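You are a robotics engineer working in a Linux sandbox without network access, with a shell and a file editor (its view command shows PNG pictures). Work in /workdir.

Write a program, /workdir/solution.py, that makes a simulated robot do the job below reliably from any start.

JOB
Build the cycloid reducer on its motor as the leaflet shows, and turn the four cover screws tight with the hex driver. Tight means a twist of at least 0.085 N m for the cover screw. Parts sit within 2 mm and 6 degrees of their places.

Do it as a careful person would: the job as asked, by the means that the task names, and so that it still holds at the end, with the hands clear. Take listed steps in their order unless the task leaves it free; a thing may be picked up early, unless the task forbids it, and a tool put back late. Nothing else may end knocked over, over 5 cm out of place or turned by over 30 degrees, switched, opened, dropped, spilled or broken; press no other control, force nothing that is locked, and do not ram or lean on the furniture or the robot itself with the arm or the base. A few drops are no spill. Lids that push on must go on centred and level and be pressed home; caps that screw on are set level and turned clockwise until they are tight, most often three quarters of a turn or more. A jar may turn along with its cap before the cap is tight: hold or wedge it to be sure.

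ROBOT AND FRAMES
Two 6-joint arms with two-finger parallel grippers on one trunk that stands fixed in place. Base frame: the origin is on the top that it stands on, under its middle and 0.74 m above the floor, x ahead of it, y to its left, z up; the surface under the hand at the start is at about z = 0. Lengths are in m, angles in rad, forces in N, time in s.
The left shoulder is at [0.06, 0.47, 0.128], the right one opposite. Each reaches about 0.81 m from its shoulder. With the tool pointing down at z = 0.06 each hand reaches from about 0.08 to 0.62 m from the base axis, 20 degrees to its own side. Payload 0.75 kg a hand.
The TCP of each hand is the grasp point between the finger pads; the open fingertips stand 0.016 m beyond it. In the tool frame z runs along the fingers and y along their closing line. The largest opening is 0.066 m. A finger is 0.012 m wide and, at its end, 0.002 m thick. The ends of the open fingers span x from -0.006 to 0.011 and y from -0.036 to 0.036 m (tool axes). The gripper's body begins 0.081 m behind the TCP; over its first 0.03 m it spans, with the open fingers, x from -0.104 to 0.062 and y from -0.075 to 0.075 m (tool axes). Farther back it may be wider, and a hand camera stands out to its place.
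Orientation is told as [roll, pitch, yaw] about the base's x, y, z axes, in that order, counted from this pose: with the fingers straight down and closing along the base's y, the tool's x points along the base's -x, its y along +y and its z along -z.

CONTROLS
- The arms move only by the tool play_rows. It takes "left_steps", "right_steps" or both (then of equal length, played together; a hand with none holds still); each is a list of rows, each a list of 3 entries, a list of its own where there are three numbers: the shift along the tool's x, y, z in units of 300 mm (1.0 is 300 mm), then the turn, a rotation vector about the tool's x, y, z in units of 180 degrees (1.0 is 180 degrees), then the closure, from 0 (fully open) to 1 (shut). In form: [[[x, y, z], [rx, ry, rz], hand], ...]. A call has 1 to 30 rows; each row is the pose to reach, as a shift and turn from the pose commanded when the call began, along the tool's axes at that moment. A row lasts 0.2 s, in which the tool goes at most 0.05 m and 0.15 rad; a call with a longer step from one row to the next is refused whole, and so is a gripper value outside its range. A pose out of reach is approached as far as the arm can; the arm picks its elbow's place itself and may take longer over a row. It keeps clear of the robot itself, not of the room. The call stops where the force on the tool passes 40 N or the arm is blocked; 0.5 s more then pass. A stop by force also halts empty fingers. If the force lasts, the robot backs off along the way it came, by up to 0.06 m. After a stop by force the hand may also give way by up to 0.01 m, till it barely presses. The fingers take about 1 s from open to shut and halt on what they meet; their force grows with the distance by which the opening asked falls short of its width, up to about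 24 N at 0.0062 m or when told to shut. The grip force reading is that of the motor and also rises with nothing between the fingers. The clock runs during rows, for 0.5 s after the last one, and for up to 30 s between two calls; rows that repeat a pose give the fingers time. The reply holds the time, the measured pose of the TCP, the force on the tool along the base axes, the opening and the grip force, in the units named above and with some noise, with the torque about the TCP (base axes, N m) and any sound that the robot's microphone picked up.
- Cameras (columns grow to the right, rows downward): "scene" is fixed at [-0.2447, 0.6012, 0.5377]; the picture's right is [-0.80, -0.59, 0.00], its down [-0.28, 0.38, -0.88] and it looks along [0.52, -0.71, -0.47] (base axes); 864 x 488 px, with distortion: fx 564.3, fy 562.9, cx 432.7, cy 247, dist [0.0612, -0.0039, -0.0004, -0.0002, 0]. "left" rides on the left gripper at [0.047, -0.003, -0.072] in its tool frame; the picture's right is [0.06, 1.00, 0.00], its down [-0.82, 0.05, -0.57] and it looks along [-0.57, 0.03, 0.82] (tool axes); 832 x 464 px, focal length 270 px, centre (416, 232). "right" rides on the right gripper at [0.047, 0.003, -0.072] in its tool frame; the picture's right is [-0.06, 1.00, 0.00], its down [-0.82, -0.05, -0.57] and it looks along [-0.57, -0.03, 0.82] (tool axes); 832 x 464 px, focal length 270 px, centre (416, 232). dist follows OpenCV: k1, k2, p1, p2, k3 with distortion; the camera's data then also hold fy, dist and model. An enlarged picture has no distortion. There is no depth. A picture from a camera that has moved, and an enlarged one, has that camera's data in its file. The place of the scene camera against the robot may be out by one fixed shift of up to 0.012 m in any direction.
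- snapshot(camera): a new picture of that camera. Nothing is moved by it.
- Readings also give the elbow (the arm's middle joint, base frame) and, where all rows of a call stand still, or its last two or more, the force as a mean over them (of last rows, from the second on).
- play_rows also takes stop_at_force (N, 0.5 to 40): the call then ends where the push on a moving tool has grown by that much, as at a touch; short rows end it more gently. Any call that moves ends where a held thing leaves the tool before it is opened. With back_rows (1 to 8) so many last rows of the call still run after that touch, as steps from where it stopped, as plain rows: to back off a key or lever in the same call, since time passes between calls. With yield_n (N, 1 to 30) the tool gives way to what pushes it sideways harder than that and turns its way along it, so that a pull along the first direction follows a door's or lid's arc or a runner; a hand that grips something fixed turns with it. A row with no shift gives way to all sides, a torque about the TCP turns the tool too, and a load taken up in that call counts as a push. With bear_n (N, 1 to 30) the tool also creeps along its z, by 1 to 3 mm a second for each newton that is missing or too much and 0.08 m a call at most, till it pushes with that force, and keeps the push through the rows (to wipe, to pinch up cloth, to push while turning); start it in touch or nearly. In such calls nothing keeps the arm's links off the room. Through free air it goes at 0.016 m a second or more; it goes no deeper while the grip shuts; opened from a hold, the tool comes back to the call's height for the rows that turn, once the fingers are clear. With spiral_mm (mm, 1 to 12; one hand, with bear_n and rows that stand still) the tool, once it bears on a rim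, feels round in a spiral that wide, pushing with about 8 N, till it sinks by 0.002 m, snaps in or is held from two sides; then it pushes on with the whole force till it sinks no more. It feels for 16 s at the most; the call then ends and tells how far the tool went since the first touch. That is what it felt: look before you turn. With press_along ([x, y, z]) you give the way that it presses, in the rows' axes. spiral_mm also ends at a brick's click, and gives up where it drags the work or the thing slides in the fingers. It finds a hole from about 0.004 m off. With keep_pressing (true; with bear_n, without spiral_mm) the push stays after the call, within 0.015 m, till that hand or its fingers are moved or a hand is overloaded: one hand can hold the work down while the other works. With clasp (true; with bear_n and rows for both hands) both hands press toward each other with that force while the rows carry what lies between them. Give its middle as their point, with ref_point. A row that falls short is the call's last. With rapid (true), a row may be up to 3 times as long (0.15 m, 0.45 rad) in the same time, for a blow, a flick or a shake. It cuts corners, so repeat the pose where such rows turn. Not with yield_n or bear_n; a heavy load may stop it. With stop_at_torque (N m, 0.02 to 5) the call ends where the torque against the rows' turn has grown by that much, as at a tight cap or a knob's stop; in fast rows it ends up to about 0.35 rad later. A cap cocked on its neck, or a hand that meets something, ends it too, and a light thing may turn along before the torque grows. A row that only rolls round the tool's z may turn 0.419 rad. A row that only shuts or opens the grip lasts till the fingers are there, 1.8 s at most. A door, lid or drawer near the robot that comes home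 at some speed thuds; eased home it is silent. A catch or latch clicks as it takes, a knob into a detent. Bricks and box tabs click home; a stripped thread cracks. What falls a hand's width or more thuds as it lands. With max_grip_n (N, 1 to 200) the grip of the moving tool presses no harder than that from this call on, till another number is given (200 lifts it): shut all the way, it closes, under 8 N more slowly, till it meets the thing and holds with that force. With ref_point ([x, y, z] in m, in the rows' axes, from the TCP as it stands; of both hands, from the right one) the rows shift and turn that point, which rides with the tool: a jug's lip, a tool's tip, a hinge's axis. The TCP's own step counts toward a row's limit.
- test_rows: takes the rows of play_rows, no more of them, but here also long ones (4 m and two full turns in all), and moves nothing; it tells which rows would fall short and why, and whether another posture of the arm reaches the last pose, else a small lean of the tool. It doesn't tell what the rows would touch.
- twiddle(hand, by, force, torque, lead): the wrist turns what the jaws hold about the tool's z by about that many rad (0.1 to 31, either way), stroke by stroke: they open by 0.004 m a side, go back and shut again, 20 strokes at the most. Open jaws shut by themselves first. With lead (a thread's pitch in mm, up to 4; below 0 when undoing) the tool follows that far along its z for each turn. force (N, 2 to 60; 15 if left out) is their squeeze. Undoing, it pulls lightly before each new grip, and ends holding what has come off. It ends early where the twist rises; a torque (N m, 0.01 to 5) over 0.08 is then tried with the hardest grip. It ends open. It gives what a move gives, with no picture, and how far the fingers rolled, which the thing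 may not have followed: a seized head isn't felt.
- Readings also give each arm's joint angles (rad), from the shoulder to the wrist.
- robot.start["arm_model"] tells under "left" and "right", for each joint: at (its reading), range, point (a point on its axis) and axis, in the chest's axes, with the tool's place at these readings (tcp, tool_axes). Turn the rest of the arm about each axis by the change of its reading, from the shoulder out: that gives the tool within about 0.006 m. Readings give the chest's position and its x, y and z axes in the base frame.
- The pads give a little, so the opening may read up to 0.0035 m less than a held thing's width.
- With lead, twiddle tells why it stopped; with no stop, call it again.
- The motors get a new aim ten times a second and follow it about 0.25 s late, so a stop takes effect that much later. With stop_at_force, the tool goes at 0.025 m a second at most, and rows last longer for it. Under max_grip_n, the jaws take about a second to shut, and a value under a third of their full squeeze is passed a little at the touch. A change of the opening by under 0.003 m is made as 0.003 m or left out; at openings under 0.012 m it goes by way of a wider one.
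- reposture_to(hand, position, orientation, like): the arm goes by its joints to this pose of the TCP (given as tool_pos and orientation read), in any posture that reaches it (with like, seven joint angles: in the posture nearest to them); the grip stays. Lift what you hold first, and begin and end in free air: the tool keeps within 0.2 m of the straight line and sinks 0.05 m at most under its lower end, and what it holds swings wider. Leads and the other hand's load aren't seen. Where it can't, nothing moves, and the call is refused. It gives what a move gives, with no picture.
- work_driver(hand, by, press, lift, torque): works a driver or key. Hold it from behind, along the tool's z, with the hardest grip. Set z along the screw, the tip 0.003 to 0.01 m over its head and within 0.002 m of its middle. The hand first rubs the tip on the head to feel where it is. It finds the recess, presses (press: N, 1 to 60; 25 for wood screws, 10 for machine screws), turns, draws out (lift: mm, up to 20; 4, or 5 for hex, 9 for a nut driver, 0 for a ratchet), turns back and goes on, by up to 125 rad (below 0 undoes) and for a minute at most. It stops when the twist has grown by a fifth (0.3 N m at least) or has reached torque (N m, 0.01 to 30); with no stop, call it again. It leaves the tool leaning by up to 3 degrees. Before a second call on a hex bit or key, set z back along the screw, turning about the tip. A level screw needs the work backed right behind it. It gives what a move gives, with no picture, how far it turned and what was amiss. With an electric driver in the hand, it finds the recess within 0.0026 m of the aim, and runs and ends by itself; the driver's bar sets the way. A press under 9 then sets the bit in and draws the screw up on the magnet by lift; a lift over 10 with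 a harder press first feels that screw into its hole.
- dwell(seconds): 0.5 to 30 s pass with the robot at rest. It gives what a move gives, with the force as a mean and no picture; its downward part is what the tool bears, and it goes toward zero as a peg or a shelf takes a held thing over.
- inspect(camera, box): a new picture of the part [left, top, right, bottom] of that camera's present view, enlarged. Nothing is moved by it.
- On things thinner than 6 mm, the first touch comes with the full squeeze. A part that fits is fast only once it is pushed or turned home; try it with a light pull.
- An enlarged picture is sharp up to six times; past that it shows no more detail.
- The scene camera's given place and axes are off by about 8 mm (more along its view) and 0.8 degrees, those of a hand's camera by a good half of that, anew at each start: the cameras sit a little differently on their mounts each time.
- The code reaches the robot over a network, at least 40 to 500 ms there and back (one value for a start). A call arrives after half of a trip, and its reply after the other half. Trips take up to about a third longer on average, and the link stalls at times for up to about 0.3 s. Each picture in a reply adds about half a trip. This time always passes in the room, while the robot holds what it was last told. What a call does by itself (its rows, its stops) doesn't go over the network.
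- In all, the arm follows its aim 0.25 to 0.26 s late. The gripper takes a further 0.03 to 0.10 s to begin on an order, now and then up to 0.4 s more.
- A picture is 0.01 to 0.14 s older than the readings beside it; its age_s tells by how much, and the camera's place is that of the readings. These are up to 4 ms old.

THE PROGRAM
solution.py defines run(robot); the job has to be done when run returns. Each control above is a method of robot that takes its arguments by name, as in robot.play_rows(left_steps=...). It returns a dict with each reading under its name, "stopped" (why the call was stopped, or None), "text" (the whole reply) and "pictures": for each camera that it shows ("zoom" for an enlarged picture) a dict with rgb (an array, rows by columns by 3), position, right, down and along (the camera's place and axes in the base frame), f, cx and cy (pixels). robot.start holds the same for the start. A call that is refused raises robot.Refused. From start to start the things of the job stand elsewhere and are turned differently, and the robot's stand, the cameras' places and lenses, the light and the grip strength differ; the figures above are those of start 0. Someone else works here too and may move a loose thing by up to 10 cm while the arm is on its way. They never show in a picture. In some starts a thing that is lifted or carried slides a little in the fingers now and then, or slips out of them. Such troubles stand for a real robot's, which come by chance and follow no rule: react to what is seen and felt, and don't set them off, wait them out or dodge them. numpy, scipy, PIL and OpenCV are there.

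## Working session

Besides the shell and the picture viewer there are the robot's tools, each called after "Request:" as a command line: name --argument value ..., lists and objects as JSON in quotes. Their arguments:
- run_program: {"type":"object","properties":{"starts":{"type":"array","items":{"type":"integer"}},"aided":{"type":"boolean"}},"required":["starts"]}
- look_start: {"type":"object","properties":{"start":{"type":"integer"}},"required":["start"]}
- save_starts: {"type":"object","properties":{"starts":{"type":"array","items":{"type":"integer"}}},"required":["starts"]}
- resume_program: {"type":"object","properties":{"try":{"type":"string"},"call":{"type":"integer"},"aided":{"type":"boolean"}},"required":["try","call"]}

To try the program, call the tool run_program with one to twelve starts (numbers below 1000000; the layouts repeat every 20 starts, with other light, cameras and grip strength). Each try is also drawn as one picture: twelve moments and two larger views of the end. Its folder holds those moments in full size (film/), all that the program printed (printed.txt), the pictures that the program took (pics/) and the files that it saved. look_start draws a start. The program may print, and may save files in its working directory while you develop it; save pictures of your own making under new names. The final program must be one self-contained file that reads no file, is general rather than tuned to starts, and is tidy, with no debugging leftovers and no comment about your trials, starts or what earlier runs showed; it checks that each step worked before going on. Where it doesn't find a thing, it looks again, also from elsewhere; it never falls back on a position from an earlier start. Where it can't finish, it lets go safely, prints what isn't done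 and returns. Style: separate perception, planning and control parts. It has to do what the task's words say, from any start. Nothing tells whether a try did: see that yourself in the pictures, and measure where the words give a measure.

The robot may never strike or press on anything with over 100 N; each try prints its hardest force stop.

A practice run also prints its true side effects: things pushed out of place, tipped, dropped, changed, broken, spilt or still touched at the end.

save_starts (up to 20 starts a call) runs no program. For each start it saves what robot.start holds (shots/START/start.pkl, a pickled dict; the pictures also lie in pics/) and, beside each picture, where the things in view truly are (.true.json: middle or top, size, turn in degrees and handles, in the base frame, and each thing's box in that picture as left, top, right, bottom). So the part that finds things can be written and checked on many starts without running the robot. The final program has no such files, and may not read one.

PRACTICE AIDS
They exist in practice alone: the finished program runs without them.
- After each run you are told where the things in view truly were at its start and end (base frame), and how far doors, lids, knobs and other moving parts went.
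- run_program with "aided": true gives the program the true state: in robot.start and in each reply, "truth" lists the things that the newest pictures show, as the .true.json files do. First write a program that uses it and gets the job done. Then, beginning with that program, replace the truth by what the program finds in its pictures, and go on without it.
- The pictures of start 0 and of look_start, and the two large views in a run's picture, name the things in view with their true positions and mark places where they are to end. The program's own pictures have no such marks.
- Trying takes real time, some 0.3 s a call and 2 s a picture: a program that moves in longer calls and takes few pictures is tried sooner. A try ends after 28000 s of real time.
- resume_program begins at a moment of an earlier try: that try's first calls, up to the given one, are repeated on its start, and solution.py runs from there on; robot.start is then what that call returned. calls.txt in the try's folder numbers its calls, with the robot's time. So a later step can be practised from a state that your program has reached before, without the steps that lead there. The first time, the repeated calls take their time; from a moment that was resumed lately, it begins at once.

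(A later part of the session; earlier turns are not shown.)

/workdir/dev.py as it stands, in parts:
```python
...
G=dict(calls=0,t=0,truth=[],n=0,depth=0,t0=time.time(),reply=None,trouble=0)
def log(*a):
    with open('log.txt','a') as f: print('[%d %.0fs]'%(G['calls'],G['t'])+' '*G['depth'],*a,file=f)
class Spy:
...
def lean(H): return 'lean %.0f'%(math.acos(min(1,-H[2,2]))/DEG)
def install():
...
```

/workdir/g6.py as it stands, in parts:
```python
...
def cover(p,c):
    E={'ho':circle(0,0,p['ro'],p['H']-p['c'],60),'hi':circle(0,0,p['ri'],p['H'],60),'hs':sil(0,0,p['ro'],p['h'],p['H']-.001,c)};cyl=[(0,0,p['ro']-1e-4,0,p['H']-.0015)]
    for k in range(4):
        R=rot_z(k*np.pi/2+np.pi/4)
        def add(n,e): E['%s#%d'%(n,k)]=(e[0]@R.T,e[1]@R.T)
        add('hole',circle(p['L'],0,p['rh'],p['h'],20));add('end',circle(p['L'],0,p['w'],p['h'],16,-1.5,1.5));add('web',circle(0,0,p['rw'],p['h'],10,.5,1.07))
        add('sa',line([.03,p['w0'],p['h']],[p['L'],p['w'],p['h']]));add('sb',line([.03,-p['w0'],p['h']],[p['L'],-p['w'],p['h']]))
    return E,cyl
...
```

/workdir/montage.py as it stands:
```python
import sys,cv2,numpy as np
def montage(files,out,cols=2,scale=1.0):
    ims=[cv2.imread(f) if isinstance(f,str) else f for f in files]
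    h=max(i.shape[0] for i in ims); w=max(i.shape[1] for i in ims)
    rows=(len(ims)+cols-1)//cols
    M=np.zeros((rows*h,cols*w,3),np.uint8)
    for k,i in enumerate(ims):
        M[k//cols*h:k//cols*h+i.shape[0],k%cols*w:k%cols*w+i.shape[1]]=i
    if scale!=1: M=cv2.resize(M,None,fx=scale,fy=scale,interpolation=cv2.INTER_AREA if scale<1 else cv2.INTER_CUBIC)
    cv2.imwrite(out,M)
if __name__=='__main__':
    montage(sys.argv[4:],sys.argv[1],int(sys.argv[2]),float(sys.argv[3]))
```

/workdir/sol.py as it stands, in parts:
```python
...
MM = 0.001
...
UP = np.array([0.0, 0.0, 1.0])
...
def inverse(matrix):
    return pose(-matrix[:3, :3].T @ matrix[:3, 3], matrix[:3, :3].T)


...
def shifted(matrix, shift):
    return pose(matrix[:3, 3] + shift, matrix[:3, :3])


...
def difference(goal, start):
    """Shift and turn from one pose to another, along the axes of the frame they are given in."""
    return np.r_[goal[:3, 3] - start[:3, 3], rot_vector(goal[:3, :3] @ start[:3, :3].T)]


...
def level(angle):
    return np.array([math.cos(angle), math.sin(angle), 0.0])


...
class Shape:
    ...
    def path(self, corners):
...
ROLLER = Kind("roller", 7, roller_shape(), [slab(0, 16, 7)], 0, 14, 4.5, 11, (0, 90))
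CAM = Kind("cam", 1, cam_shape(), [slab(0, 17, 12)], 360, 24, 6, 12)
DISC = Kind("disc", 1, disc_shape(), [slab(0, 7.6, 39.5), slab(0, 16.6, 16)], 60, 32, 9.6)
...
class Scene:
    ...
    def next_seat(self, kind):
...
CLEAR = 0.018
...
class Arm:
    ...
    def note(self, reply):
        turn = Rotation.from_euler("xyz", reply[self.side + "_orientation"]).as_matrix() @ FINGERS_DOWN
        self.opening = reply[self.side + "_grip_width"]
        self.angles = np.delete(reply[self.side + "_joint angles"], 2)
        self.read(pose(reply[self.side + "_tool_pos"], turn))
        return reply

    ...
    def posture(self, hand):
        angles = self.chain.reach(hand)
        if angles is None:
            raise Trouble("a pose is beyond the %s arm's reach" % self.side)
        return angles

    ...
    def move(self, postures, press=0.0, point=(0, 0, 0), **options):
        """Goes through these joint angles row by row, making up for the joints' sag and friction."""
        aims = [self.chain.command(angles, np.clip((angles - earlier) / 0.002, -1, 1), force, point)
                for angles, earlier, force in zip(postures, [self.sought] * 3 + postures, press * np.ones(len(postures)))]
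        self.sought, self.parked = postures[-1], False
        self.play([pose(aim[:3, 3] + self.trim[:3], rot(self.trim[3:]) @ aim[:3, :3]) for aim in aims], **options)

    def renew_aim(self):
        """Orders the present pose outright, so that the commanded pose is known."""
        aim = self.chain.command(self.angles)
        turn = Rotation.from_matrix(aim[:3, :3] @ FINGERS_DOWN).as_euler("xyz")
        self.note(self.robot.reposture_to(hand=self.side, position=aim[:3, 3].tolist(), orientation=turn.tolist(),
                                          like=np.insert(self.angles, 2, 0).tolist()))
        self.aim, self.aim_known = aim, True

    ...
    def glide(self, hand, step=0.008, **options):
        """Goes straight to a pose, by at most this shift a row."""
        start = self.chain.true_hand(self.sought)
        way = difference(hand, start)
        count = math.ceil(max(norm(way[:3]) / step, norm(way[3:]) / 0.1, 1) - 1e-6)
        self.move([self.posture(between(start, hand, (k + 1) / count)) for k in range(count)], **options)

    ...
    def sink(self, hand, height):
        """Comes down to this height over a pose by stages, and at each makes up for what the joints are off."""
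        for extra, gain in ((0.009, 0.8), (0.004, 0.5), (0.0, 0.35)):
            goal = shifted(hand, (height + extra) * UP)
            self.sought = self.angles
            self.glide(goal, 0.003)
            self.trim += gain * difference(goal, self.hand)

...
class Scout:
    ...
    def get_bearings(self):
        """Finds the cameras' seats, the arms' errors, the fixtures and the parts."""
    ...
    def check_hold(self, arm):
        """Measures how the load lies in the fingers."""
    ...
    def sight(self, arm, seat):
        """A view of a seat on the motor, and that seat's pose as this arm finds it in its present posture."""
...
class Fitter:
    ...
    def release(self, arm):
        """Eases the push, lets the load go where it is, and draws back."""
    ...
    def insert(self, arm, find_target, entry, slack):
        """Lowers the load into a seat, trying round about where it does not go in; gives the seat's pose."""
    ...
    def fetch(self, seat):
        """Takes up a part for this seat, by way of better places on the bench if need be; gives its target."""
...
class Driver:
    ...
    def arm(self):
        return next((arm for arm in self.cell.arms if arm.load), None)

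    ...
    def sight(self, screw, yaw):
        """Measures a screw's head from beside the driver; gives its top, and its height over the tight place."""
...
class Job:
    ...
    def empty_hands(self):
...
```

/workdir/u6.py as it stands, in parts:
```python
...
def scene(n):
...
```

```bash
cd /workdir && sed -n '40,66p;72,88p' runs/042_start5/log.txt | cut -c1-150; echo; sed -n '133,156p' runs/042_start1/log.txt | cut -c1-150
```

```text
[109 200s]   sink -> [ 0.5  0.2 -0.3 -0.3  0.1  0. ] trim [0.1 0.2 0.7]
[113 206s]   lower -> [ 0.8  0.6  0.4  0.  -0.2  0. ] F[0.8, -0.2, 3.4]
[115 209s]  take -> w 12.7
[116 209s]  027_held_roller 0.94/179 [-0.  -0.5  0.9  0.  -0.1  0.1] true-err [6.6 3.4 0.4] tilt 0 0.1s
[117 214s]  insert right lean 0
[118 214s]   028_held_roller 0.93/179 [-0.   0.   0.   0.1 -0.   0.1] true-err [ 6.3  4.4 -0.5] tilt 0 0.0s
[119 214s]   029_assembly 0.60/607 [ 0.9  0.3 -0.5 -0.6 -0.5  0.1]  0.1s
[122 218s]   sink -> [-0.8  0.7  0.   0.   0.1  0.1] trim [-0.6 -0.3 -0.9]
[124 221s]   lower -> [ 0.2  0.5 21.2  0.5 -0.5 -0. ] F[6.4, 7.9, 9.8]
[125 227s]   wiggle -> z 101.9 F[-1.4, -0.1, 8.7]
[127 228s]   030_held_roller 0.93/179 [-0.   0.  -0.   0.1 -0.1  0. ] true-err [6.4 5.2 0.1] tilt 1 0.1s
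[128 228s]   031_assembly 0.65/578 [ 0.6  0.3 -0.5 -0.6 -0.5  0.1]  0.1s
[131 233s]   sink -> [-0.1  0.3 -1.9 -0.   0.  -0. ] trim [-0.3 -0.3 -1.3]
[133 236s]   lower -> [-0.2 -0.5 19.9  0.1  0.  -0.2] F[3.9, 6.0, 12.2]
[134 242s]   wiggle -> z 101.1 F[-11.6, -14.1, 3.9]
[136 243s]   032_held_roller 0.92/179 [-0.   0.   0.   0.1  0.3 -0. ] true-err [ 6.7  4.3 -0.4] tilt 0 0.1s
[137 243s]   033_assembly 0.75/526 [ 0.7  0.2 -0.5 -0.6 -0.4  0.1]  0.1s
[140 248s]   sink -> [ 0.1 -0.6  1.9  0.  -0.1 -0.1] trim [-0.6  0.  -1.8]
[142 251s]   lower -> [-0.1 -0.4 20.7  0.2 -0.1  0. ] F[4.0, 6.4, 12.3]
[143 256s]   wiggle -> z 101.4 F[-12.2, -15.2, 5.2]
[145 258s]   034_held_roller 0.93/179 [-0.  -0.   0.  -0.   0.2  0.1] true-err [ 6.1  4.5 -0.3] tilt 0 0.1s
[146 258s]   035_assembly 0.79/533 [ 0.9  0.3 -0.4 -0.5 -0.4  0.1]  0.1s
[149 263s]   sink -> [-0.3 -0.1  0.2 -0.1  0.1  0.1] trim [-0.6 -0.7  0.3]
[156 272s]   lower -> [ 0.2 -1.5 -0.1  0.  -0.  -0.3] F[-6.5, -8.6, 2.1]
[160 276s]  036_seated_roller 0.93/297 [-0.3  0.  -0.6  0.2  0.2 -0. ] true-err [ 6.8  4.3 -0.5] tilt 0 0.1s
[160 276s] fit ===== roller 2
[164 288s]  037_fallen_roller 0.95/296 [ 0.4  1.1 -0.6 -0.  -0.  -0. ] true-err [ 2.   6.1 -0.6] tilt 0 0.1s
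[177 306s]  039_held_roller 0.91/196 [-0.4  0.2  0.7  0.  -0.1 -0. ] true-err [ 2.2  5.4 -0.1] tilt 0 0.1s
[178 310s]  insert left lean 24
[179 310s]   040_held_roller 0.88/200 [-0.  0.  0.  0. -0.  0.] true-err [ 5.1  4.6 -0.2] tilt 0 0.1s
[180 310s]   041_assembly 0.86/1031 [ 0.1 -0.2 -0.3 -0.   0.   0. ]  0.1s
[183 315s]   sink -> [ 0.3  0.9 -1.1  0.4 -0.   0. ] trim [-0.1  0.4 -1.8]
[187 321s]   lower -> [-0.4 -0.1 12.3 -0.3 -0.1  0.2] F[0.3, 0.3, 13.9]
[188 326s]   wiggle -> z 93.6 F[1.4, -0.3, 7.8]
[190 328s]   042_held_roller 0.85/205 [-0.2  0.6  0.3  4.7  1.4 -0. ] true-err [5.9 4.8 0.2] tilt 5 0.1s
[191 328s]   043_assembly 0.86/1026 [ 0.5 -0.1 -0.3  0.   0.   0. ]  0.1s
[194 332s]   sink -> [ 0.5  0.   0.2 -0.2  0.1  0.2] trim [-0.1  0.2  0. ]
[196 335s]   lower -> [ 0.8 -1.  20.7 -0.3  0.   0.5] F[1.5, -0.5, 10.6]
[197 341s]   wiggle -> z 99.3 F[1.3, -0.7, 2.9]
[200 345s]   lower -> [-1.   0.1  9.  -0.2  0.1 -0.1] F[-2.6, 3.5, 10.4]
[201 351s]   wiggle -> z 87.1 F[-6.0, 7.6, -0.7]
[203 354s]   lower -> [-1.  -0.1  0.4 -0.   0.2 -0.3] F[-0.7, 2.9, 12.1]
[207 358s]  044_seated_roller 0.82/298 [-0.3 -0.   0.  -0.1  0.   0. ] true-err [ 5.5  4.  -0.3] tilt 0 0.1s
[207 358s] fit ===== roller 3

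[325 440s]  take -> w 23.0
[326 440s]  066_held_cam 0.94/194 [ 0.7 -0.6  1.   0.   0.2 -0.2] true-err [11.3 -1.3 -0.9] yaw -0.6 tilt 0 0.0s
[327 446s]  insert left lean 0
[328 446s]   067_held_cam 0.91/194 [ 0.  -0.1  0.1  0.6  0.1  0.3] true-err [12.3 -2.2 -1.3] yaw -0.8 tilt 0 0.0s
[329 446s]   068_assembly 0.67/1446 [ 0.2  0.3 -0.4  0.   0.1 -0.1]  0.1s
[332 449s]   sink -> [ 1.  -0.   0.7 -0.  -0.1 -0. ] trim [-0.2  0.6 -0.7]
[337 455s]   lower -> [ 1.  -0.1 15.3 -0.5 -0.3 -0.2] F[0.1, -2.5, 16.0]
[338 460s]   wiggle -> z 97.6 F[0.3, 0.9, 3.6]
[340 462s]   069_held_cam 0.89/189 [-0.   0.1  0.2  1.   0.2 -0. ] true-err [12.2 -1.7 -0.7] yaw -0.5 tilt 1 0.0s
[341 462s]   070_assembly 0.65/1473 [ 0.1  0.2 -0.3  0.   0.1 -0.1]  0.1s
[344 465s]   sink -> [ 1.4 -0.6 -0.7  0.   0.1 -0.1] trim [-0.5 -0.1 -0. ]
[349 471s]   lower -> [ 0.9 -0.9 15.3 -0.4  0.  -0.2] F[1.9, -3.0, 13.7]
[350 477s]   wiggle -> z 97.4 F[-1.5, 4.3, 2.1]
[352 478s]   071_held_cam 0.91/192 [ 0.   0.1  0.1  1.  -0.2  0.1] true-err [12.2 -1.3 -0.8] yaw -0.3 tilt 0 0.0s
[353 478s]   072_assembly 0.65/1493 [ 0.2  0.2 -0.4  0.   0.1 -0.1]  0.1s
[356 482s]   sink -> [-0.4  0.   0.7  0.1  0.   0.3] trim [ 0.   0.2 -0.2]
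[361 488s]   lower -> [ 0.4 -0.3 15.6 -0.4 -0.  -0.2] F[1.0, -2.0, 16.1]
[362 493s]   wiggle -> z 97.4 F[1.2, -4.5, 7.6]
[364 494s]   073_held_cam 0.90/193 [ 0.   0.1  0.1  1.  -0.2  0.2] true-err [11.8 -2.4 -1.1] yaw -0.4 tilt 0 0.0s
[365 494s]   074_assembly 0.65/1474 [ 0.2  0.2 -0.4  0.   0.1 -0.1]  0.1s
[368 498s]   sink -> [ 0.9  0.2 -0.1 -0.1 -0.1 -0.1] trim [-0.1 -0.1 -0.8]
[377 508s]   lower -> [-0.1 -0.6 -0.4 -0.3  0.1 -0.2] F[-1.0, 2.0, 7.2]
[381 511s]  075_seated_cam 0.87/286 [ 0.1 -0.2 -0.2  0.3 -0.1 -0.7] true-err [11.9 -2.  -1.2] yaw 0.7 tilt 0 0.0s
[381 511s] fit ===== disc 0
```

```bash
cd /workdir
cat > solution.py <<'EOF'
import sys
sys.path.insert(0,'/workdir')
import dev
from dev import *
def body(job):
    job.scout.get_bearings();rng=np.random.default_rng(0)
    for kind,off in ((ROLLER,1.8),(CAM,1.3),(DISC,1.0)):
        seat=job.scene.next_seat(kind);arm,place=job.fitter.fetch(seat);thing=arm.load;entry={ROLLER:.021,CAM:.016,DISC:.017}[kind]
        for trial in range(15):
            method='ABC'[trial%3];a=(trial//3)*2*math.pi/5
            job.scout.check_hold(arm);target=job.scout.sight(arm,place)[1];pt=arm.held[:3,3]
            hand=target@inverse(arm.held);off_hand=shifted(hand,off*MM*level(a));t0=G['t']
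            arm.sink(off_hand,seat.entry+.003)
            arm.glide(shifted(off_hand,(entry-.002)*UP),.0015)
            def st(): 
                d=difference(arm.hand@arm.held,target);return '(%.1f %.1f %.1f)'%((d[0]*1e3),d[1]*1e3,(d[2]-entry)*1e3)
            def left(): return arm.hand[2,3]-hand[2,3]-entry
            s=st()
            if method=='A':
                for f in (6,12,18):
                    if left()<-.003: break
                    arm.move([arm.posture(shifted(off_hand,(entry-.001)*UP))]*4,np.linspace(f-4.5,f,4),pt);s+=' %d:'%f+st()
            elif method=='B':
                for f,r in ((5,2.5),(8,4)):
                    if left()<-.003: break
                    sizes=np.r_[np.linspace(.3,1,6),np.ones(8),np.linspace(1,0,4)]
                    arm.move([arm.posture(shifted(off_hand,(entry-.001)*UP+z*r*MM*level(k*.8))) for k,z in enumerate(sizes)],f,pt);s+=' %d:'%f+st()
            else:
                down=(-arm.reading[2,:3]).tolist()
                r=arm.note(arm.robot.play_rows(**{arm.side+'_steps':[[[0,0,0],[0,0,0],1.0]]*3},bear_n=10,spiral_mm=4,press_along=down));s+=' '+st()
                arm.note(arm.robot.play_rows(**{arm.side+'_steps':[[(-np.array(down)*k*.008/.3).tolist(),[0,0,0],1.0] for k in range(1,8)]}));arm.renew_aim();arm.sought=arm.angles;arm.trim=np.zeros(6)
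            log('RES',kind.name,arm.side,dev.lean(hand),method,s,'%.0fs'%(G['t']-t0))
            arm.glide(shifted(hand,(seat.entry+CLEAR)*UP),.004)
        if kind is CAM:
            target=job.fitter.insert(arm,lambda:job.scout.sight(arm,place)[1],seat.entry,seat.slack);job.fitter.release(arm);thing.seated=True
        else:
            job.empty_hands()
def run(robot):
    dev.install();r=Spy(robot)
    try: body(Job(r))
    except Exception: log(traceback.format_exc());print(traceback.format_exc()[-400:])
EOF
```

```text
(no output)
```

Request:
run_program --starts '[5,1,3]' --aided true

```text
start 5: the program ran to its end; ended at 260 s after 140 calls; force stops 0; side effects: cy roller2 is still touched; picture: runs/043_start5/film.png
truly, at the start (base frame, m): ring roller middle [0.321, 0.233, 0.008], turned 16.0 degrees; ring roller middle [0.159, 0.034, 0.008], turned -74.0 degrees; ring roller middle [0.414, 0.276, 0.008], turned -128.0 degrees; ring roller middle [0.094, 0.27, 0.008], turned -47.0 degrees; ring roller middle [0.526, 0.3, 0.008], turned -159.0 degrees; ring roller middle [0.37, -0.173, 0.008], turned -106.0 degrees; ring roller middle [0.187, 0.229, 0.008], turned -39.0 degrees; eccentric cam middle [0.475, -0.112, 0.009], turned 21.0 degrees; cycloid disc middle [0.306, 0.147, 0.009], turned -134.0 degrees; output flange middle [0.419, 0.125, 0.025], turned 80.0 degrees; output bearing middle [0.404, -0.263, 0.006], turned 171.0 degrees; reducer cover middle [0.505, -0.452, 0.01], turned -21.0 degrees; cover screw middle [0.157, -0.08, 0.004], turned -146.0 degrees; cover screw middle [0.416, -0.169, 0.004], turned -49.0 degrees; cover screw middle [0.258, 0.056, 0.004], turned 34.0 degrees; cover screw middle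 [0.236, -0.1, 0.004], turned -67.0 degrees
truly, at the end (base frame, m): ring roller middle [0.321, 0.233, 0.008], turned 16.0 degrees; ring roller middle [0.369, -0.076, 0.11], turned -136.0 degrees; ring roller middle [0.414, 0.276, 0.008], turned -128.0 degrees; ring roller middle [0.094, 0.27, 0.008], turned -47.0 degrees; ring roller middle [0.526, 0.3, 0.008], turned -159.0 degrees; ring roller middle [0.37, -0.173, 0.008], turned -106.0 degrees; ring roller middle [0.187, 0.229, 0.008], turned -39.0 degrees; eccentric cam middle [0.475, -0.112, 0.009], turned 21.0 degrees; cycloid disc middle [0.306, 0.147, 0.009], turned -134.0 degrees; output flange middle [0.419, 0.125, 0.025], turned 80.0 degrees; output bearing middle [0.404, -0.263, 0.006], turned 171.0 degrees; reducer cover middle [0.505, -0.452, 0.01], turned -21.0 degrees; cover screw middle [0.157, -0.08, 0.004], turned -146.0 degrees; cover screw middle [0.258, 0.056, 0.004], turned 34.0 degrees; cover screw middle [0.236, -0.1, 0.004], turned -67.0 degrees; stubby hex driver middle [0.335, -0.255, 0.067], turned -90.0 degrees
 run
    try: body(Job(r))
         ~~~~^^^^^^^^
  File "solution.py", line 11, in body
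    job.scout.check_hold(arm);target=job.scout.sight(arm,place)[1];pt=arm.held[:3,3]
    ~~~~~~~~~~~~~~~~~~~~^^^^^
  File "/workdir/sol.py", line 1667, in check_hold
    raise Trouble("the %s does not lie in the fingers as it should" % kind.name)
sol.Trouble: the roller does not lie in the fingers as it should

start 1: the program ran to its end; ended at 260 s after 169 calls; force stops 0; side effects: cy roller5 is still touched; picture: runs/043_start1/film.png
truly, at the start (base frame, m): ring roller middle [0.106, 0.341, 0.008], turned -65.0 degrees; ring roller middle [0.3, 0.196, 0.008], turned 143.0 degrees; ring roller middle [0.121, 0.119, 0.008], turned 72.0 degrees; ring roller middle [0.175, 0.146, 0.008], turned -127.0 degrees; ring roller middle [0.389, 0.178, 0.008], turned 81.0 degrees; ring roller middle [0.285, -0.041, 0.008], turned -165.0 degrees; ring roller middle [0.39, 0.3, 0.008], turned 36.0 degrees; eccentric cam middle [0.129, 0.072, 0.009], turned 150.0 degrees; cycloid disc middle [0.037, 0.204, 0.009], turned -173.0 degrees; output flange middle [0.221, 0.356, 0.025], turned 56.0 degrees; output bearing middle [0.353, -0.18, 0.006], turned 85.0 degrees; reducer cover middle [0.37, -0.313, 0.01], turned -113.0 degrees; cover screw middle [0.093, -0.04, 0.004], turned -166.0 degrees; cover screw middle [0.196, -0.077, 0.004], turned -14.0 degrees; cover screw middle [0.171, -0.219, 0.004], turned -72.0 degrees; cover screw middle [0.378, 0.037, 0.004], turned 63.0 degrees
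truly, at the end (base frame, m): ring roller middle [0.106, 0.341, 0.008], turned -65.0 degrees; ring roller middle [0.3, 0.196, 0.008], turned 143.0 degrees; ring roller middle [0.121, 0.119, 0.008], turned 72.0 degrees; ring roller middle [0.175, 0.146, 0.008], turned -127.0 degrees; ring roller middle [0.27, 0.029, 0.101], turned 75.0 degrees; ring roller middle [0.285, -0.041, 0.008], turned -165.0 degrees; ring roller middle [0.39, 0.3, 0.008], turned 36.0 degrees; eccentric cam middle [0.129, 0.072, 0.009], turned 150.0 degrees; cycloid disc middle [0.037, 0.204, 0.009], turned -173.0 degrees; output flange middle [0.221, 0.356, 0.025], turned 56.0 degrees; output bearing middle [0.353, -0.18, 0.006], turned 85.0 degrees; reducer cover middle [0.37, -0.313, 0.01], turned -113.0 degrees; cover screw middle [0.093, -0.04, 0.004], turned -166.0 degrees; cover screw middle [0.196, -0.077, 0.004], turned -14.0 degrees; cover screw middle [0.171, -0.219, 0.004], turned -72.0 degrees; cover screw middle [0.378, 0.037, 0.004], turned 63.0 degrees
, line 1440, in move
    self.play([pose(aim[:3, 3] + self.trim[:3], rot(self.trim[3:]) @ aim[:3, :3]) for aim in aims], **options)
    ~~~~~~~~~^^^^^^^^^^^^^^^^^^^^^^^^^^^^^^^^^^^^^^^^^^^^^^^^^^^^^^^^^^^^^^^^^^^^^^^^^^^^^^^^^^^^^^^^^^^^^^^^^
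  File "/workdir/sol.py", line 1433, in play
    raise Stopped(reply["stopped"] or "the %s arm fell short" % self.side)
sol.Stopped: the left arm fell short

start 3: the program ran to its end; ended at 182 s after 101 calls; force stops 0; side effects: cy roller2 is still touched; picture: runs/043_start3/film.png
truly, at the start (base frame, m): ring roller middle [0.419, 0.41, 0.008], turned 80.0 degrees; ring roller middle [0.221, -0.023, 0.008], turned -75.0 degrees; ring roller middle [0.357, 0.212, 0.008], turned 108.0 degrees; ring roller middle [0.159, 0.255, 0.008], turned 46.0 degrees; ring roller middle [0.405, 0.343, 0.008], turned -162.0 degrees; ring roller middle [0.162, 0.217, 0.008], turned -76.0 degrees; ring roller middle [0.252, 0.263, 0.008], turned 131.0 degrees; eccentric cam middle [0.225, 0.208, 0.009], turned 23.0 degrees; cycloid disc middle [0.038, 0.145, 0.009], turned -111.0 degrees; output flange middle [0.484, 0.352, 0.025], turned 58.0 degrees; output bearing middle [0.346, -0.137, 0.006], turned -134.0 degrees; reducer cover middle [0.31, -0.337, 0.01], turned -169.0 degrees; cover screw middle [0.125, -0.284, 0.004], turned -138.0 degrees; cover screw middle [0.073, 0.055, 0.004], turned 160.0 degrees; cover screw middle [0.196, -0.119, 0.008], turned 100.0 degrees; cover screw middle [0.131, -0.201, 0.004], turned 19.0 degrees
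truly, at the end (base frame, m): ring roller middle [0.419, 0.41, 0.008], turned 80.0 degrees; ring roller middle [0.323, -0.023, 0.111], turned -87.0 degrees; ring roller middle [0.357, 0.212, 0.008], turned 108.0 degrees; ring roller middle [0.159, 0.255, 0.008], turned 46.0 degrees; ring roller middle [0.405, 0.343, 0.008], turned -162.0 degrees; ring roller middle [0.162, 0.217, 0.008], turned -76.0 degrees; ring roller middle [0.252, 0.263, 0.008], turned 131.0 degrees; eccentric cam middle [0.225, 0.208, 0.009], turned 23.0 degrees; cycloid disc middle [0.038, 0.145, 0.009], turned -111.0 degrees; output flange middle [0.484, 0.352, 0.025], turned 58.0 degrees; output bearing middle [0.346, -0.137, 0.006], turned -134.0 degrees; reducer cover middle [0.31, -0.337, 0.01], turned -169.0 degrees; cover screw middle [0.125, -0.284, 0.004], turned -138.0 degrees; cover screw middle [0.073, 0.055, 0.004], turned 160.0 degrees; cover screw middle [0.196, -0.119, 0.008], turned 100.0 degrees; cover screw middle [0.131, -0.201, 0.004], turned 19.0 degrees
 run
    try: body(Job(r))
         ~~~~^^^^^^^^
  File "solution.py", line 11, in body
    job.scout.check_hold(arm);target=job.scout.sight(arm,place)[1];pt=arm.held[:3,3]
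    ~~~~~~~~~~~~~~~~~~~~^^^^^
  File "/workdir/sol.py", line 1667, in check_hold
    raise Trouble("the %s does not lie in the fingers as it should" % kind.name)
sol.Trouble: the roller does not lie in the fingers as it should
```

```bash
cd /workdir && for n in 5 1 3; do echo == $n; sed -n '/take ->/,$p' runs/043_start$n/log.txt | grep "RES\|held\|TEXT" | cut -c1-230; done; python3 montage.py v/m.png 2 0.7 $(ls runs/043_start5/fits/*held*.jpg | tail -1) $(ls runs/043_start3/fits/*held*.jpg | tail -1)
```

```text
== 5
[83 159s] 021_held_roller 0.99/182 [ 0.4 -0.6  1.   0.1 -0.2 -0.2] true-err [ 6.3  2.3 -1.5] tilt 0 0.0s
[85 163s] 022_held_roller 0.95/182 [ 0.  -0.  -0.   0.1 -0.  -0.1] true-err [ 6.7  4.2 -0.5] tilt 1 0.0s
[92 172s] RES roller right lean 0 A (1.9 0.7 -0.4) 6:(1.1 -0.1 -0.2) 12:(0.4 -0.6 -7.8) 9s
[94 174s] 024_held_roller 0.96/182 [-0.   0.   0.  -0.   0.2  0. ] true-err [ 7.   4.7 -0. ] tilt 0 0.0s
[100 185s] RES roller right lean 0 B (1.1 -0.1 -1.3) 5:(0.5 -0.8 -7.4) 11s
[102 187s] 026_held_roller 0.96/182 [ 0.  -0.   0.  -0.1  0.   0. ] true-err [ 6.7  4.2 -0.9] tilt 0 0.0s
[108 203s] TEXT play_rows the right tool went since the first touch: [-0.001, 0.0012, -0.0054] | stopped in row 3 (right hand): it sank and bears again, or is held from two sides; the commanded pose is now the measured one
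[110 206s] RES roller right lean 1 C (1.7 0.2 -0.1) (0.5 1.6 -5.7) 19s
[112 208s] 028_held_roller 0.87/178 [ 0.   0.6  2.7 -7.6 -0.1 -0.1] true-err [6.1 5.7 1.1] tilt 13 0.0s
[119 218s] RES roller right lean 8 A (1.0 1.9 -0.0) 6:(0.5 1.3 -1.8) 12:(0.7 1.0 -6.4) 10s
[121 220s] 030_held_roller 1.00/181 [ 0.  -1.3 -1.7 -4.9 -0.2 -0.3] true-err [ 7.1  4.8 -0.1] tilt 5 0.0s
[128 235s] RES roller right lean 13 B (-0.1 2.5 0.5) 5:(-0.1 2.1 0.5) 8:(0.3 2.1 0.2) 15s
[130 237s] 032_held_roller 0.99/181 [-0.1 -0.  -0.  -0.5  0.2  0.3] true-err [ 6.6  4.2 -0.1] tilt 1 0.0s
[136 254s] TEXT play_rows the right tool went since the first touch: [-0.0006, 0.0056, -0.0083] | stopped in row 3 (right hand): it sank and bears again, or is held from two sides; the commanded pose is now the measured one
[138 257s] RES roller right lean 13 C (1.4 1.0 0.0) (0.7 6.8 -8.1) 21s
[140 259s] 034_held_roller 0.50/173 [-0.   2.5 -0.1 -2.8  0.4 -0. ] true-err [ 7.   9.1 -4.2] tilt 44 0.1s
[140 259s] 035_held_roller 0.47/155 [ -0.1   0.   -3.9 -14.   -0.2  -0.1] true-err [ 7.   6.6 -8. ] tilt 44 0.1s
    job.scout.check_hold(arm);target=job.scout.sight(arm,place)[1];pt=arm.held[:3,3]
== 1
[90 144s] 024_held_roller 0.98/181 [-0.  -0.6 -0.1  0.1 -0.  -0. ] true-err [13.4 -2.6 -0.5] tilt 0 0.0s
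[92 147s] 025_held_roller 0.99/181 [-0.   0.  -0.  -0.   0.1 -0. ] true-err [11.7 -1.4  0.4] tilt 0 0.0s
[100 156s] RES roller left lean 0 A (2.2 -0.7 0.0) 6:(1.6 0.4 0.1) 12:(1.7 0.2 0.0) 18:(1.7 0.7 -2.4) 9s
[102 158s] 027_held_roller 0.97/176 [ 0.  -0.   2.9 -0.3  0.5 -0. ] true-err [11.7 -1.8 -0.6] tilt 1 0.0s
[109 171s] RES roller left lean 1 B (2.2 -0.3 -0.1) 5:(2.3 -1.1 0.2) 8:(2.6 -2.1 -0.0) 13s
[111 172s] 029_held_roller 0.99/176 [-0.  -0.1  0.3  0.5 -0.1  0. ] true-err [11.5 -2.2 -0.1] tilt 0 0.0s
[117 186s] TEXT play_rows the left tool went since the first touch: [-0.0033, 0.0005, -0.0217] | stopped in row 3 (left hand): it sank and bears again, or is held from two sides; the commanded pose is now the measured one
[119 189s] RES roller left lean 1 C (2.1 -0.8 0.1) (-1.1 -0.5 -21.7) 17s
[121 190s] 031_held_roller 0.98/176 [-0.1 -0.2  0.7  0.6 -0.4  0. ] true-err [12.2 -2.2  0.3] tilt 1 0.0s
[129 199s] RES roller left lean 1 A (0.8 1.3 -0.3) 6:(1.1 1.5 -0.3) 12:(1.1 1.5 -0.3) 18:(1.4 2.5 -4.8) 9s
[131 201s] 033_held_roller 0.54/170 [ 0.1 -0.2  6.2 -6.5  2.1 -0. ] true-err [12.  -3.3  2. ] tilt 18 0.0s
[131 201s] 034_held_roller 0.97/182 [  0.4   1.1   3.7 -16.3   5.4  -0.2] true-err [12.3 -2.  -0.4] tilt 18 0.1s
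[137 210s] RES roller left lean 16 B (-0.5 1.1 -0.9) 5:(-0.8 0.3 -4.2) 9s
[139 212s] 036_held_roller 0.98/182 [-0.1 -0.   0.  -0.1  0.2  0.3] true-err [12.  -1.6 -0.2] tilt 0 0.0s
[145 233s] TEXT play_rows the left tool went since the first touch: [-0.0011, 0.0006, -0.005]
[147 236s] RES roller left lean 16 C (1.3 2.1 0.3) (0.1 2.6 -4.5) 24s
[149 238s] 038_held_roller 0.45/192 [-2.4  3.9  1.6 -1.2 -0.8 -0.1] true-err [ 8.9 -0.7 -2.4] tilt 19 0.1s
[149 238s] 039_held_roller 0.78/213 [  0.6   2.1   3.8 -19.1   5.1  -0.3] true-err [12.  -2.5 -0.2] tilt 19 0.1s
[157 247s] RES roller left lean 36 A (-1.7 1.0 3.4) 6:(-1.5 -0.1 -0.7) 12:(-1.5 -0.2 -0.9) 18:(-1.2 -0.1 -11.3) 10s
[159 249s] 041_held_roller 0.81/210 [-0.3 -0.7  0.6 -0.4 -0.3  0. ] true-err [12.2 -2.8 -0.1] tilt 1 0.0s
[165 258s] RES roller left lean 36 B (-1.6 1.0 2.3) 5:(-1.7 -0.4 -7.9) 9s
[167 259s] 043_held_roller 0.85/211 [-0.  -0.1  0.2 -1.3  0.   0. ] true-err [12.1 -2.7  0. ] tilt 1 0.0s
[169 260s]  TEXT play_rows left hand out of reach, approached as far as the arm can: row 1 (row 1: joint 5 at its end (1 is at the shoulder); short by 0.007 m and 0.035 rad)
== 3
[89 165s] 024_held_roller 0.99/183 [-1.6 -0.4  1.  -0.1  0.4  0. ] true-err [-9.   0.   0.4] tilt 0 0.0s
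[91 168s] 025_held_roller 0.92/183 [ 0.   0.   0.1  0.1 -0.1  0.2] true-err [-9.6 -0.9 -0.3] tilt 1 0.0s
[99 179s] RES roller right lean 0 A (2.2 0.3 0.5) 6:(1.7 0.1 0.5) 12:(1.9 0.2 0.2) 18:(2.1 -1.2 -8.6) 11s
[101 181s] 027_held_roller 0.39/183 [ 1.6 -0.1 -1.7 -0.2 -1.8  0. ] true-err [-9.4 -1.  -7.2] tilt 36 0.0s
[101 181s] 028_held_roller 0.49/174 [ 1.6 -0.1 -0.7  0.1 22.  -0.1] true-err [-9.4 -1.  -6.2] tilt 36 0.1s
    job.scout.check_hold(arm);target=job.scout.sight(arm,place)[1];pt=arm.held[:3,3]
```

View /workdir/v/m.png

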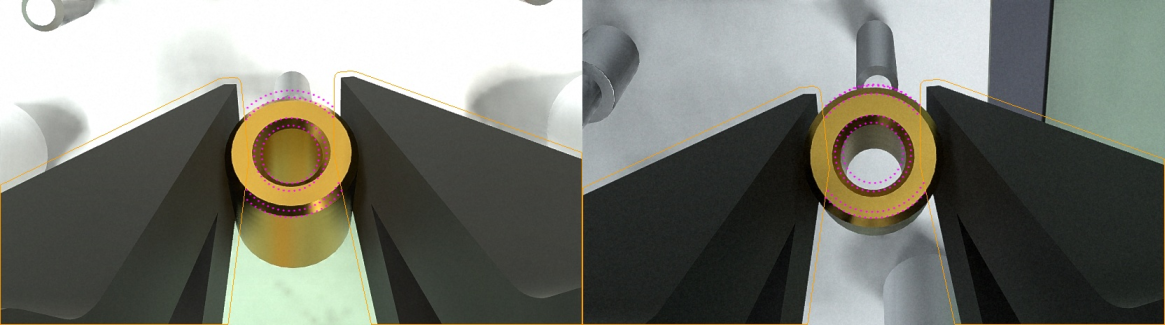

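```bash
cd /workdir && for n in 5 0; do echo == $n; sed -n '/===== bearing/,$p' runs/042_start$n/log.txt | grep -v "assembly\|^ *File\|\^\^\|~~\|sink" | grep "^\[" | cut -c1-150 | awk 'NR>4' | head -64; done
```

```text
== 5
[476 773s]   lower -> [-1.2  0.2  0.3 -0.  -0.1 -0. ] F[-5.2, -2.2, -1.8]
[478 776s]  take -> w 40.7
[479 776s]  095_held_bearing 0.81/383 [ 0.4 -0.6  0.1 -0.  -0.1 -0.3] true-err [7.6 5.3 0.5] tilt 0 0.0s
[480 780s]  insert right lean 12
[481 780s]   096_held_bearing 0.82/381 [-0.  -0.   0.  -0.1  0.1 -0. ] true-err [ 5.4  5.5 -1.2] tilt 0 0.0s
[488 789s]   lower -> [-0.4 -0.4  2.5  0.3  0.2 -0.3] F[5.0, 7.1, 10.1]
[489 794s]   wiggle -> z 130.0 F[-10.1, -12.9, 1.7]
[491 796s]   098_held_bearing 0.80/382 [-0.  -0.   0.  -0.4 -0.1 -0. ] true-err [ 5.1  5.  -1.3] tilt 0 0.0s
[498 805s]   lower -> [-0.3 -0.5  2.8  0.4 -0.2 -0.4] F[4.5, 5.1, 11.0]
[499 810s]   wiggle -> z 129.9 F[-11.2, -13.2, 2.9]
[501 812s]   100_held_bearing 0.78/381 [ 0.  -0.   0.  -0.7 -0.2  0. ] true-err [ 5.9  4.4 -1.2] tilt 1 0.0s
[508 821s]   lower -> [-1.3  0.2  2.8  0.3 -0.2 -0. ] F[4.3, 5.9, 10.0]
[509 826s]   wiggle -> z 130.3 F[-10.1, -13.1, 2.6]
[511 828s]   102_held_bearing 0.78/380 [ 0.  -0.   0.  -0.6 -0.2  0. ] true-err [ 5.4  5.3 -1.2] tilt 0 0.0s
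[518 837s]   lower -> [ 0.4 -0.1  2.7  0.4 -0.  -0.2] F[5.2, 5.7, 10.6]
[519 843s]   wiggle -> z 130.0 F[-4.9, -6.8, 5.0]
[521 844s]   104_held_bearing 0.80/380 [ 0.  -0.   0.  -0.3 -0.1  0. ] true-err [ 5.8  4.9 -1.4] tilt 0 0.0s
[528 854s]   lower -> [-0.7 -0.5  2.9  0.1  0.   0.1] F[3.6, 4.0, 10.7]
[529 859s]   wiggle -> z 130.4 F[-10.3, -13.0, 1.8]
[531 861s]   106_held_bearing 0.76/380 [ 0.  -0.1  0.  -0.7 -0.2  0. ] true-err [ 5.3  5.  -1. ] tilt 1 0.1s
[538 870s]   lower -> [-0.4  0.2  3.   0.3 -0.1 -0. ] F[6.4, 6.8, 10.4]
[539 876s]   wiggle -> z 130.0 F[-9.8, -11.8, 1.5]
[541 878s]   108_held_bearing 0.78/380 [-0.  0. -0. -0. -0.  0.] true-err [ 5.6  5.3 -1.3] tilt 0 0.0s
[546 884s]   lower -> [ 1.1  1.4 12.2  0.7 -0.4 -0.2] F[5.3, 4.9, 10.9]
[547 890s]   wiggle -> z 138.3 F[-0.9, -1.4, 7.7]
[549 891s]   110_held_bearing 0.79/378 [ 0.  -0.   0.1 -1.2 -0.4  0. ] true-err [ 5.1  5.3 -1.5] tilt 1 0.0s
[554 897s]   lower -> [-0.2  1.2 12.2  0.8 -0.4 -0.1] F[0.6, 0.8, 11.0]
[555 903s]   wiggle -> z 130.4 F[-4.0, -5.8, -2.2]
[557 906s]   lower -> [ 0.7  0.7  1.1  0.6 -0.3 -0.5] F[4.7, 5.2, 11.3]
[561 910s]  112_seated_bearing 0.85/442 [-0.4  0.2 24.9  0.1 -0.4  0. ] true-err [ 5.3  4.6 -0.7] tilt 0 0.1s
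[561 910s]  press_home 
[564 914s]   113_seated_bearing 0.85/442 [ 0.1 -0.  25.2  0.1 -0.1  0. ] true-err [ 5.8  4.3 -0.4] tilt 0 0.0s
[569 923s]   lower -> [-0.1  0.2 26.3  0.6 -0.3 -0.1] F[4.1, 5.3, 11.0]
[579 937s]   TEXT play_rows stopped in row 6 (right hand): the force on the tool passed its limit at 40 N (the readings are from after the stop); the 
[580 939s]  press_home -> right
[581 939s]  114_seated_bearing 0.61/442 [ 0.4  0.4 -0.1  0.2  0.  -0. ] true-err [ 6.1  4.7 -0.7] tilt 0 0.1s
[581 939s] fit ===== cover 0
[585 946s]  115_fallen_cover 0.97/550 [-1.3 -1.1  1.9  0.1 -0.3 -2.6] true-err [9.3 5.3 1.9] yaw 0.4 tilt 0 0.1s
[585 946s]  take right cover at [ 514. -447.   12.] lean 12 cost 0.2
[588 951s]   116_resting_cover 0.95/493 [ 0.  -0.4  0.3 -0.1  0.1  0. ] true-err [9.3 4.9 2.1] yaw 0.4 tilt 0 0.0s
[595 961s]   lower -> [ 0.8 -0.6  0.4 -0.1 -0.2 -0.1] F[0.0, -0.2, 3.4]
[597 964s]  take -> w 51.0
[598 964s]  117_held_cover 0.92/416 [-0.3 -0.2  0.4  0.   0.2  0.1] true-err [9.  4.6 2.4] yaw 0.8 tilt 0 0.0s
[599 970s]  insert right lean 12
[600 970s]   118_held_cover 0.83/418 [ 0.   0.1 -0.  -0.1  0.  -0. ] true-err [ 5.3  4.5 -0.6] yaw 0.5 tilt 0 0.0s
[612 985s]   lower -> [ 0.5 -0.1 -0.1  0.3 -0.2 -0.2] F[-3.5, -5.7, 5.4]
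[616 990s]  120_seated_cover 0.91/508 [ 0.7  0.   0.3 -0.2  0.  -0.1] true-err [ 5.4  4.  -0.3] yaw 0.5 tilt 0 0.0s
[616 990s] fit ===== screw 0
[620 1000s]  121_fallen_screw 0.52/188 [ 0.5 -0.8 -1.4  0.1  0.1  4.7] true-err [ 4.1  2.2 -0.9] tilt 81 0.1s
[620 1000s] TROUBLE Trouble('the screw is not where it was seen')
[647 1038s] find_parts -> {'screw': 4}
[647 1038s] fit ===== screw 0
[651 1050s]  122_fallen_screw 0.61/204 [1.2 0.5 1.  0.  0.1 5.2] true-err [4.7 2.8 1.5] tilt 81 0.1s
[651 1050s]  take left screw at [263.  59.   5.] lean 40 cost 0.0
[654 1058s]   123_resting_screw 0.94/147 [ 0.7 -0.9 -3.  -0.  -0.  -0.6] true-err [ 5.3  1.9 -1.5] tilt 81 0.0s
[661 1068s]   lower -> [ 0.4 -0.7  2.1 -0.4 -0.3  0.1] F[-3.9, 5.8, 12.0]
[663 1071s]  take -> w 8.5
[664 1071s]  124_held_screw 0.46/52 [ 0.4 -0.4 -0.4 -1.8 -3.9  0.2] true-err [ 6.6  2.  -2.1] tilt 81 0.0s
[664 1071s]  125_held_screw 0.56/90 [-6.4  4.3 -0.9  6.1 12.9 -0.2] true-err [-0.2  6.7 -2.6] tilt 81 0.0s
[666 1080s]  insert left lean 27
[667 1080s]   126_held_screw 0.75/40 [1.4 3.6 2.8 1.8 0.4 0. ] true-err [7.1 3.5 7.9] tilt 14 0.0s
[672 1086s]   lower -> [ 1.4 -0.4 14.8 -0.6 -0.5  0.1] F[8.9, -11.0, 4.2]
[673 1092s]   wiggle -> z 111.1 F[-3.1, 4.4, -1.4]
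[675 1095s]   lower -> [ 1.8  0.7  5.4 -0.3 -0.5 -0. ] F[9.0, -10.9, 8.3]
== 0
[531 759s]   lower -> [ 0.5 -0.1  0.4  0.1  0.1 -0.3] F[1.8, 1.1, 0.0]
[533 762s]  take -> w 40.8
[534 762s]  094_held_bearing 0.80/391 [ 0.1 -0.1  0.4 -0.3 -0.3 -0. ] true-err [-1.3  2.4 -0.8] tilt 0 0.0s
[535 766s]  insert right lean 1
[536 766s]   095_held_bearing 0.76/390 [-0.  -0.   0.1 -0.  -0.1 -0.1] true-err [-2.7  2.  -0.1] tilt 1 0.0s
[543 773s]   lower -> [ 0.   0.1  2.8  0.4 -0.1 -0.1] F[2.4, 1.8, 14.8]
[544 779s]   wiggle -> z 128.8 F[-5.1, -8.8, 1.9]
[546 780s]   097_held_bearing 0.77/389 [ 0.  -0.   0.1 -0.3  0.1 -0.1] true-err [-2.4  1.4  0.1] tilt 1 0.0s
[553 788s]   lower -> [ 0.   0.   2.7  0.4 -0.3 -0.1] F[1.3, 2.6, 14.6]
[554 793s]   wiggle -> z 128.7 F[-5.5, -6.2, 3.1]
[556 795s]   099_held_bearing 0.77/389 [-0.   0.   0.  -0.2  0.1 -0.1] true-err [-2.3  1.8 -0.5] tilt 1 0.0s
[563 802s]   lower -> [-1.   0.1  2.7  0.2  0.   0.1] F[0.2, 0.9, 13.7]
[564 808s]   wiggle -> z 128.6 F[-4.6, -6.8, 5.4]
[566 809s]   101_held_bearing 0.77/388 [ 0.  -0.   0.  -0.1 -0.  -0.1] true-err [-2.3  2.5 -0.3] tilt 0 0.1s
[573 817s]   lower -> [ 0.3 -0.7  2.6  0.4 -0.1 -0. ] F[0.8, 1.5, 13.1]
[574 822s]   wiggle -> z 128.3 F[-3.2, -4.2, 2.7]
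[576 824s]   103_held_bearing 0.78/388 [-0.   0.  -0.   0.   0.1 -0.1] true-err [-2.   2.2 -0.4] tilt 1 0.0s
[582 831s]   lower -> [ 0.1  0.2  3.8  0.2  0.  -0.2] F[0.7, 2.3, 12.9]
[583 836s]   wiggle -> z 129.6 F[-6.2, -7.3, -0.2]
[585 837s]   105_held_bearing 0.78/388 [-0.   0.  -0.1  0.1 -0.1 -0.1] true-err [-2.7  2.  -1.1] tilt 0 0.1s
[590 843s]   lower -> [ 0.7  0.1 12.9  0.8 -0.5  0.1] F[2.0, 2.2, 16.8]
[591 848s]   wiggle -> z 128.4 F[-3.8, -4.5, -2.1]
[593 850s]   lower -> [-0.2  0.7  2.2  0.5 -0.2  0.2] F[0.5, 2.8, 16.1]
[597 854s]  107_seated_bearing 0.81/442 [ 0.3 -0.7 26.2  0.8  0.3 -0. ] true-err [-2.9  1.7 -1. ] tilt 1 0.1s
[597 854s]  press_home 
[600 857s]   108_seated_bearing 0.82/442 [ 0.5 -0.6 26.4  0.6  0.2 -0. ] true-err [-2.6  1.8 -0.8] tilt 1 0.0s
[605 864s]   lower -> [ 0.8  0.8 26.4  0.6 -0.2 -0.3] F[-0.6, -0.2, 10.2]
[618 880s]   TEXT play_rows stopped in row 1 (right hand): the force on the tool passed its limit at 41 N (the readings are from after the stop); the 
[619 882s]  press_home -> right
[620 882s]  109_seated_bearing 0.59/442 [-0.  -0.4 -0.5  0.2 -0.4 -0. ] true-err [-2.1  1.9 -0.8] tilt 0 0.1s
[620 882s] fit ===== cover 0
[624 890s]  110_fallen_cover 0.97/556 [-0.2 -1.4 -0.8  0.  -0.2  2.4] true-err [ 0.7  3.  -0.8] yaw 0.4 tilt 0 0.1s
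[624 890s]  take right cover at [ 406. -463.    9.] lean 0 cost 0.0
[627 894s]   111_resting_cover 0.88/478 [-0.2 -0.1 -0.  -0.1  0.2 -0. ] true-err [ 0.5  2.8 -0.8] yaw 0.4 tilt 0 0.0s
[634 903s]   lower -> [ 0.1  0.4 -0.2  0.  -0.2  0.1] F[1.5, -0.8, 4.1]
[636 907s]  take -> w 51.6
[637 907s]  112_held_cover 0.75/379 [-0.  -0.   0.4  0.1 -0.1  0. ] true-err [ 0.7  3.5 -0.9] yaw 0.4 tilt 0 0.0s
[638 911s]  insert right lean 0
[639 911s]   113_held_cover 0.76/378 [-0.  -0.1  0.1  0.  -0.   0. ] true-err [-1.9  2.2 -0. ] yaw 0.6 tilt 0 0.0s
[651 924s]   lower -> [-0.5  0.9 -0.4  0.5  0.   0.3] F[2.6, 4.5, 12.9]
[655 928s]  115_seated_cover 0.88/477 [ 0.2  0.7 -0.  -1.8 -0.4  0.2] true-err [-2.6  2.4 -0.4] yaw 0.5 tilt 0 0.0s
[655 928s] fit ===== screw 0
[658 932s]  116_fallen_screw 0.51/194 [-0.2  1.2 -2.9  0.   0.1  5. ] true-err [-1.4  2.  -2.4] tilt 81 0.1s
[658 932s] TROUBLE Trouble('the screw is not where it was seen')
[685 966s] find_parts -> {'screw': 4}
[685 966s] fit ===== screw 0
[688 974s]  117_fallen_screw 0.66/184 [-0.   0.8 -2.6  0.   0.1  4.9] true-err [-1.   1.4 -2.1] tilt 81 0.1s
[688 974s]  take right screw at [ 148. -161.    2.] lean 0 cost 0.0
[692 983s]   118_resting_screw 0.59/192 [-1.5 -0.2 -0.9  0.   0.1  0.1] true-err [-2.5  1.2 -3. ] tilt 81 0.0s
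[699 992s]   lower -> [ 0.1 -0.3  0.5  0.1  0.1  0.1] F[-0.6, -5.1, 4.8]
[701 994s]  take -> w 8.7
[701 994s]  set_down [189.4  25.4   2.9]
[708 1004s]   lower -> [ 0.4 -0.1 -3.1 -0.2 -0.1  0.1] F[-0.3, -3.2, 1.0]
[714 1015s]  119_fallen_screw 0.59/188 [ 1.2  1.4 -2.3 -0.1  0.1 -0.2] true-err [-2.8  1.4 -1.8] tilt 81 0.1s
[714 1015s] Traceback (most recent call last):
```

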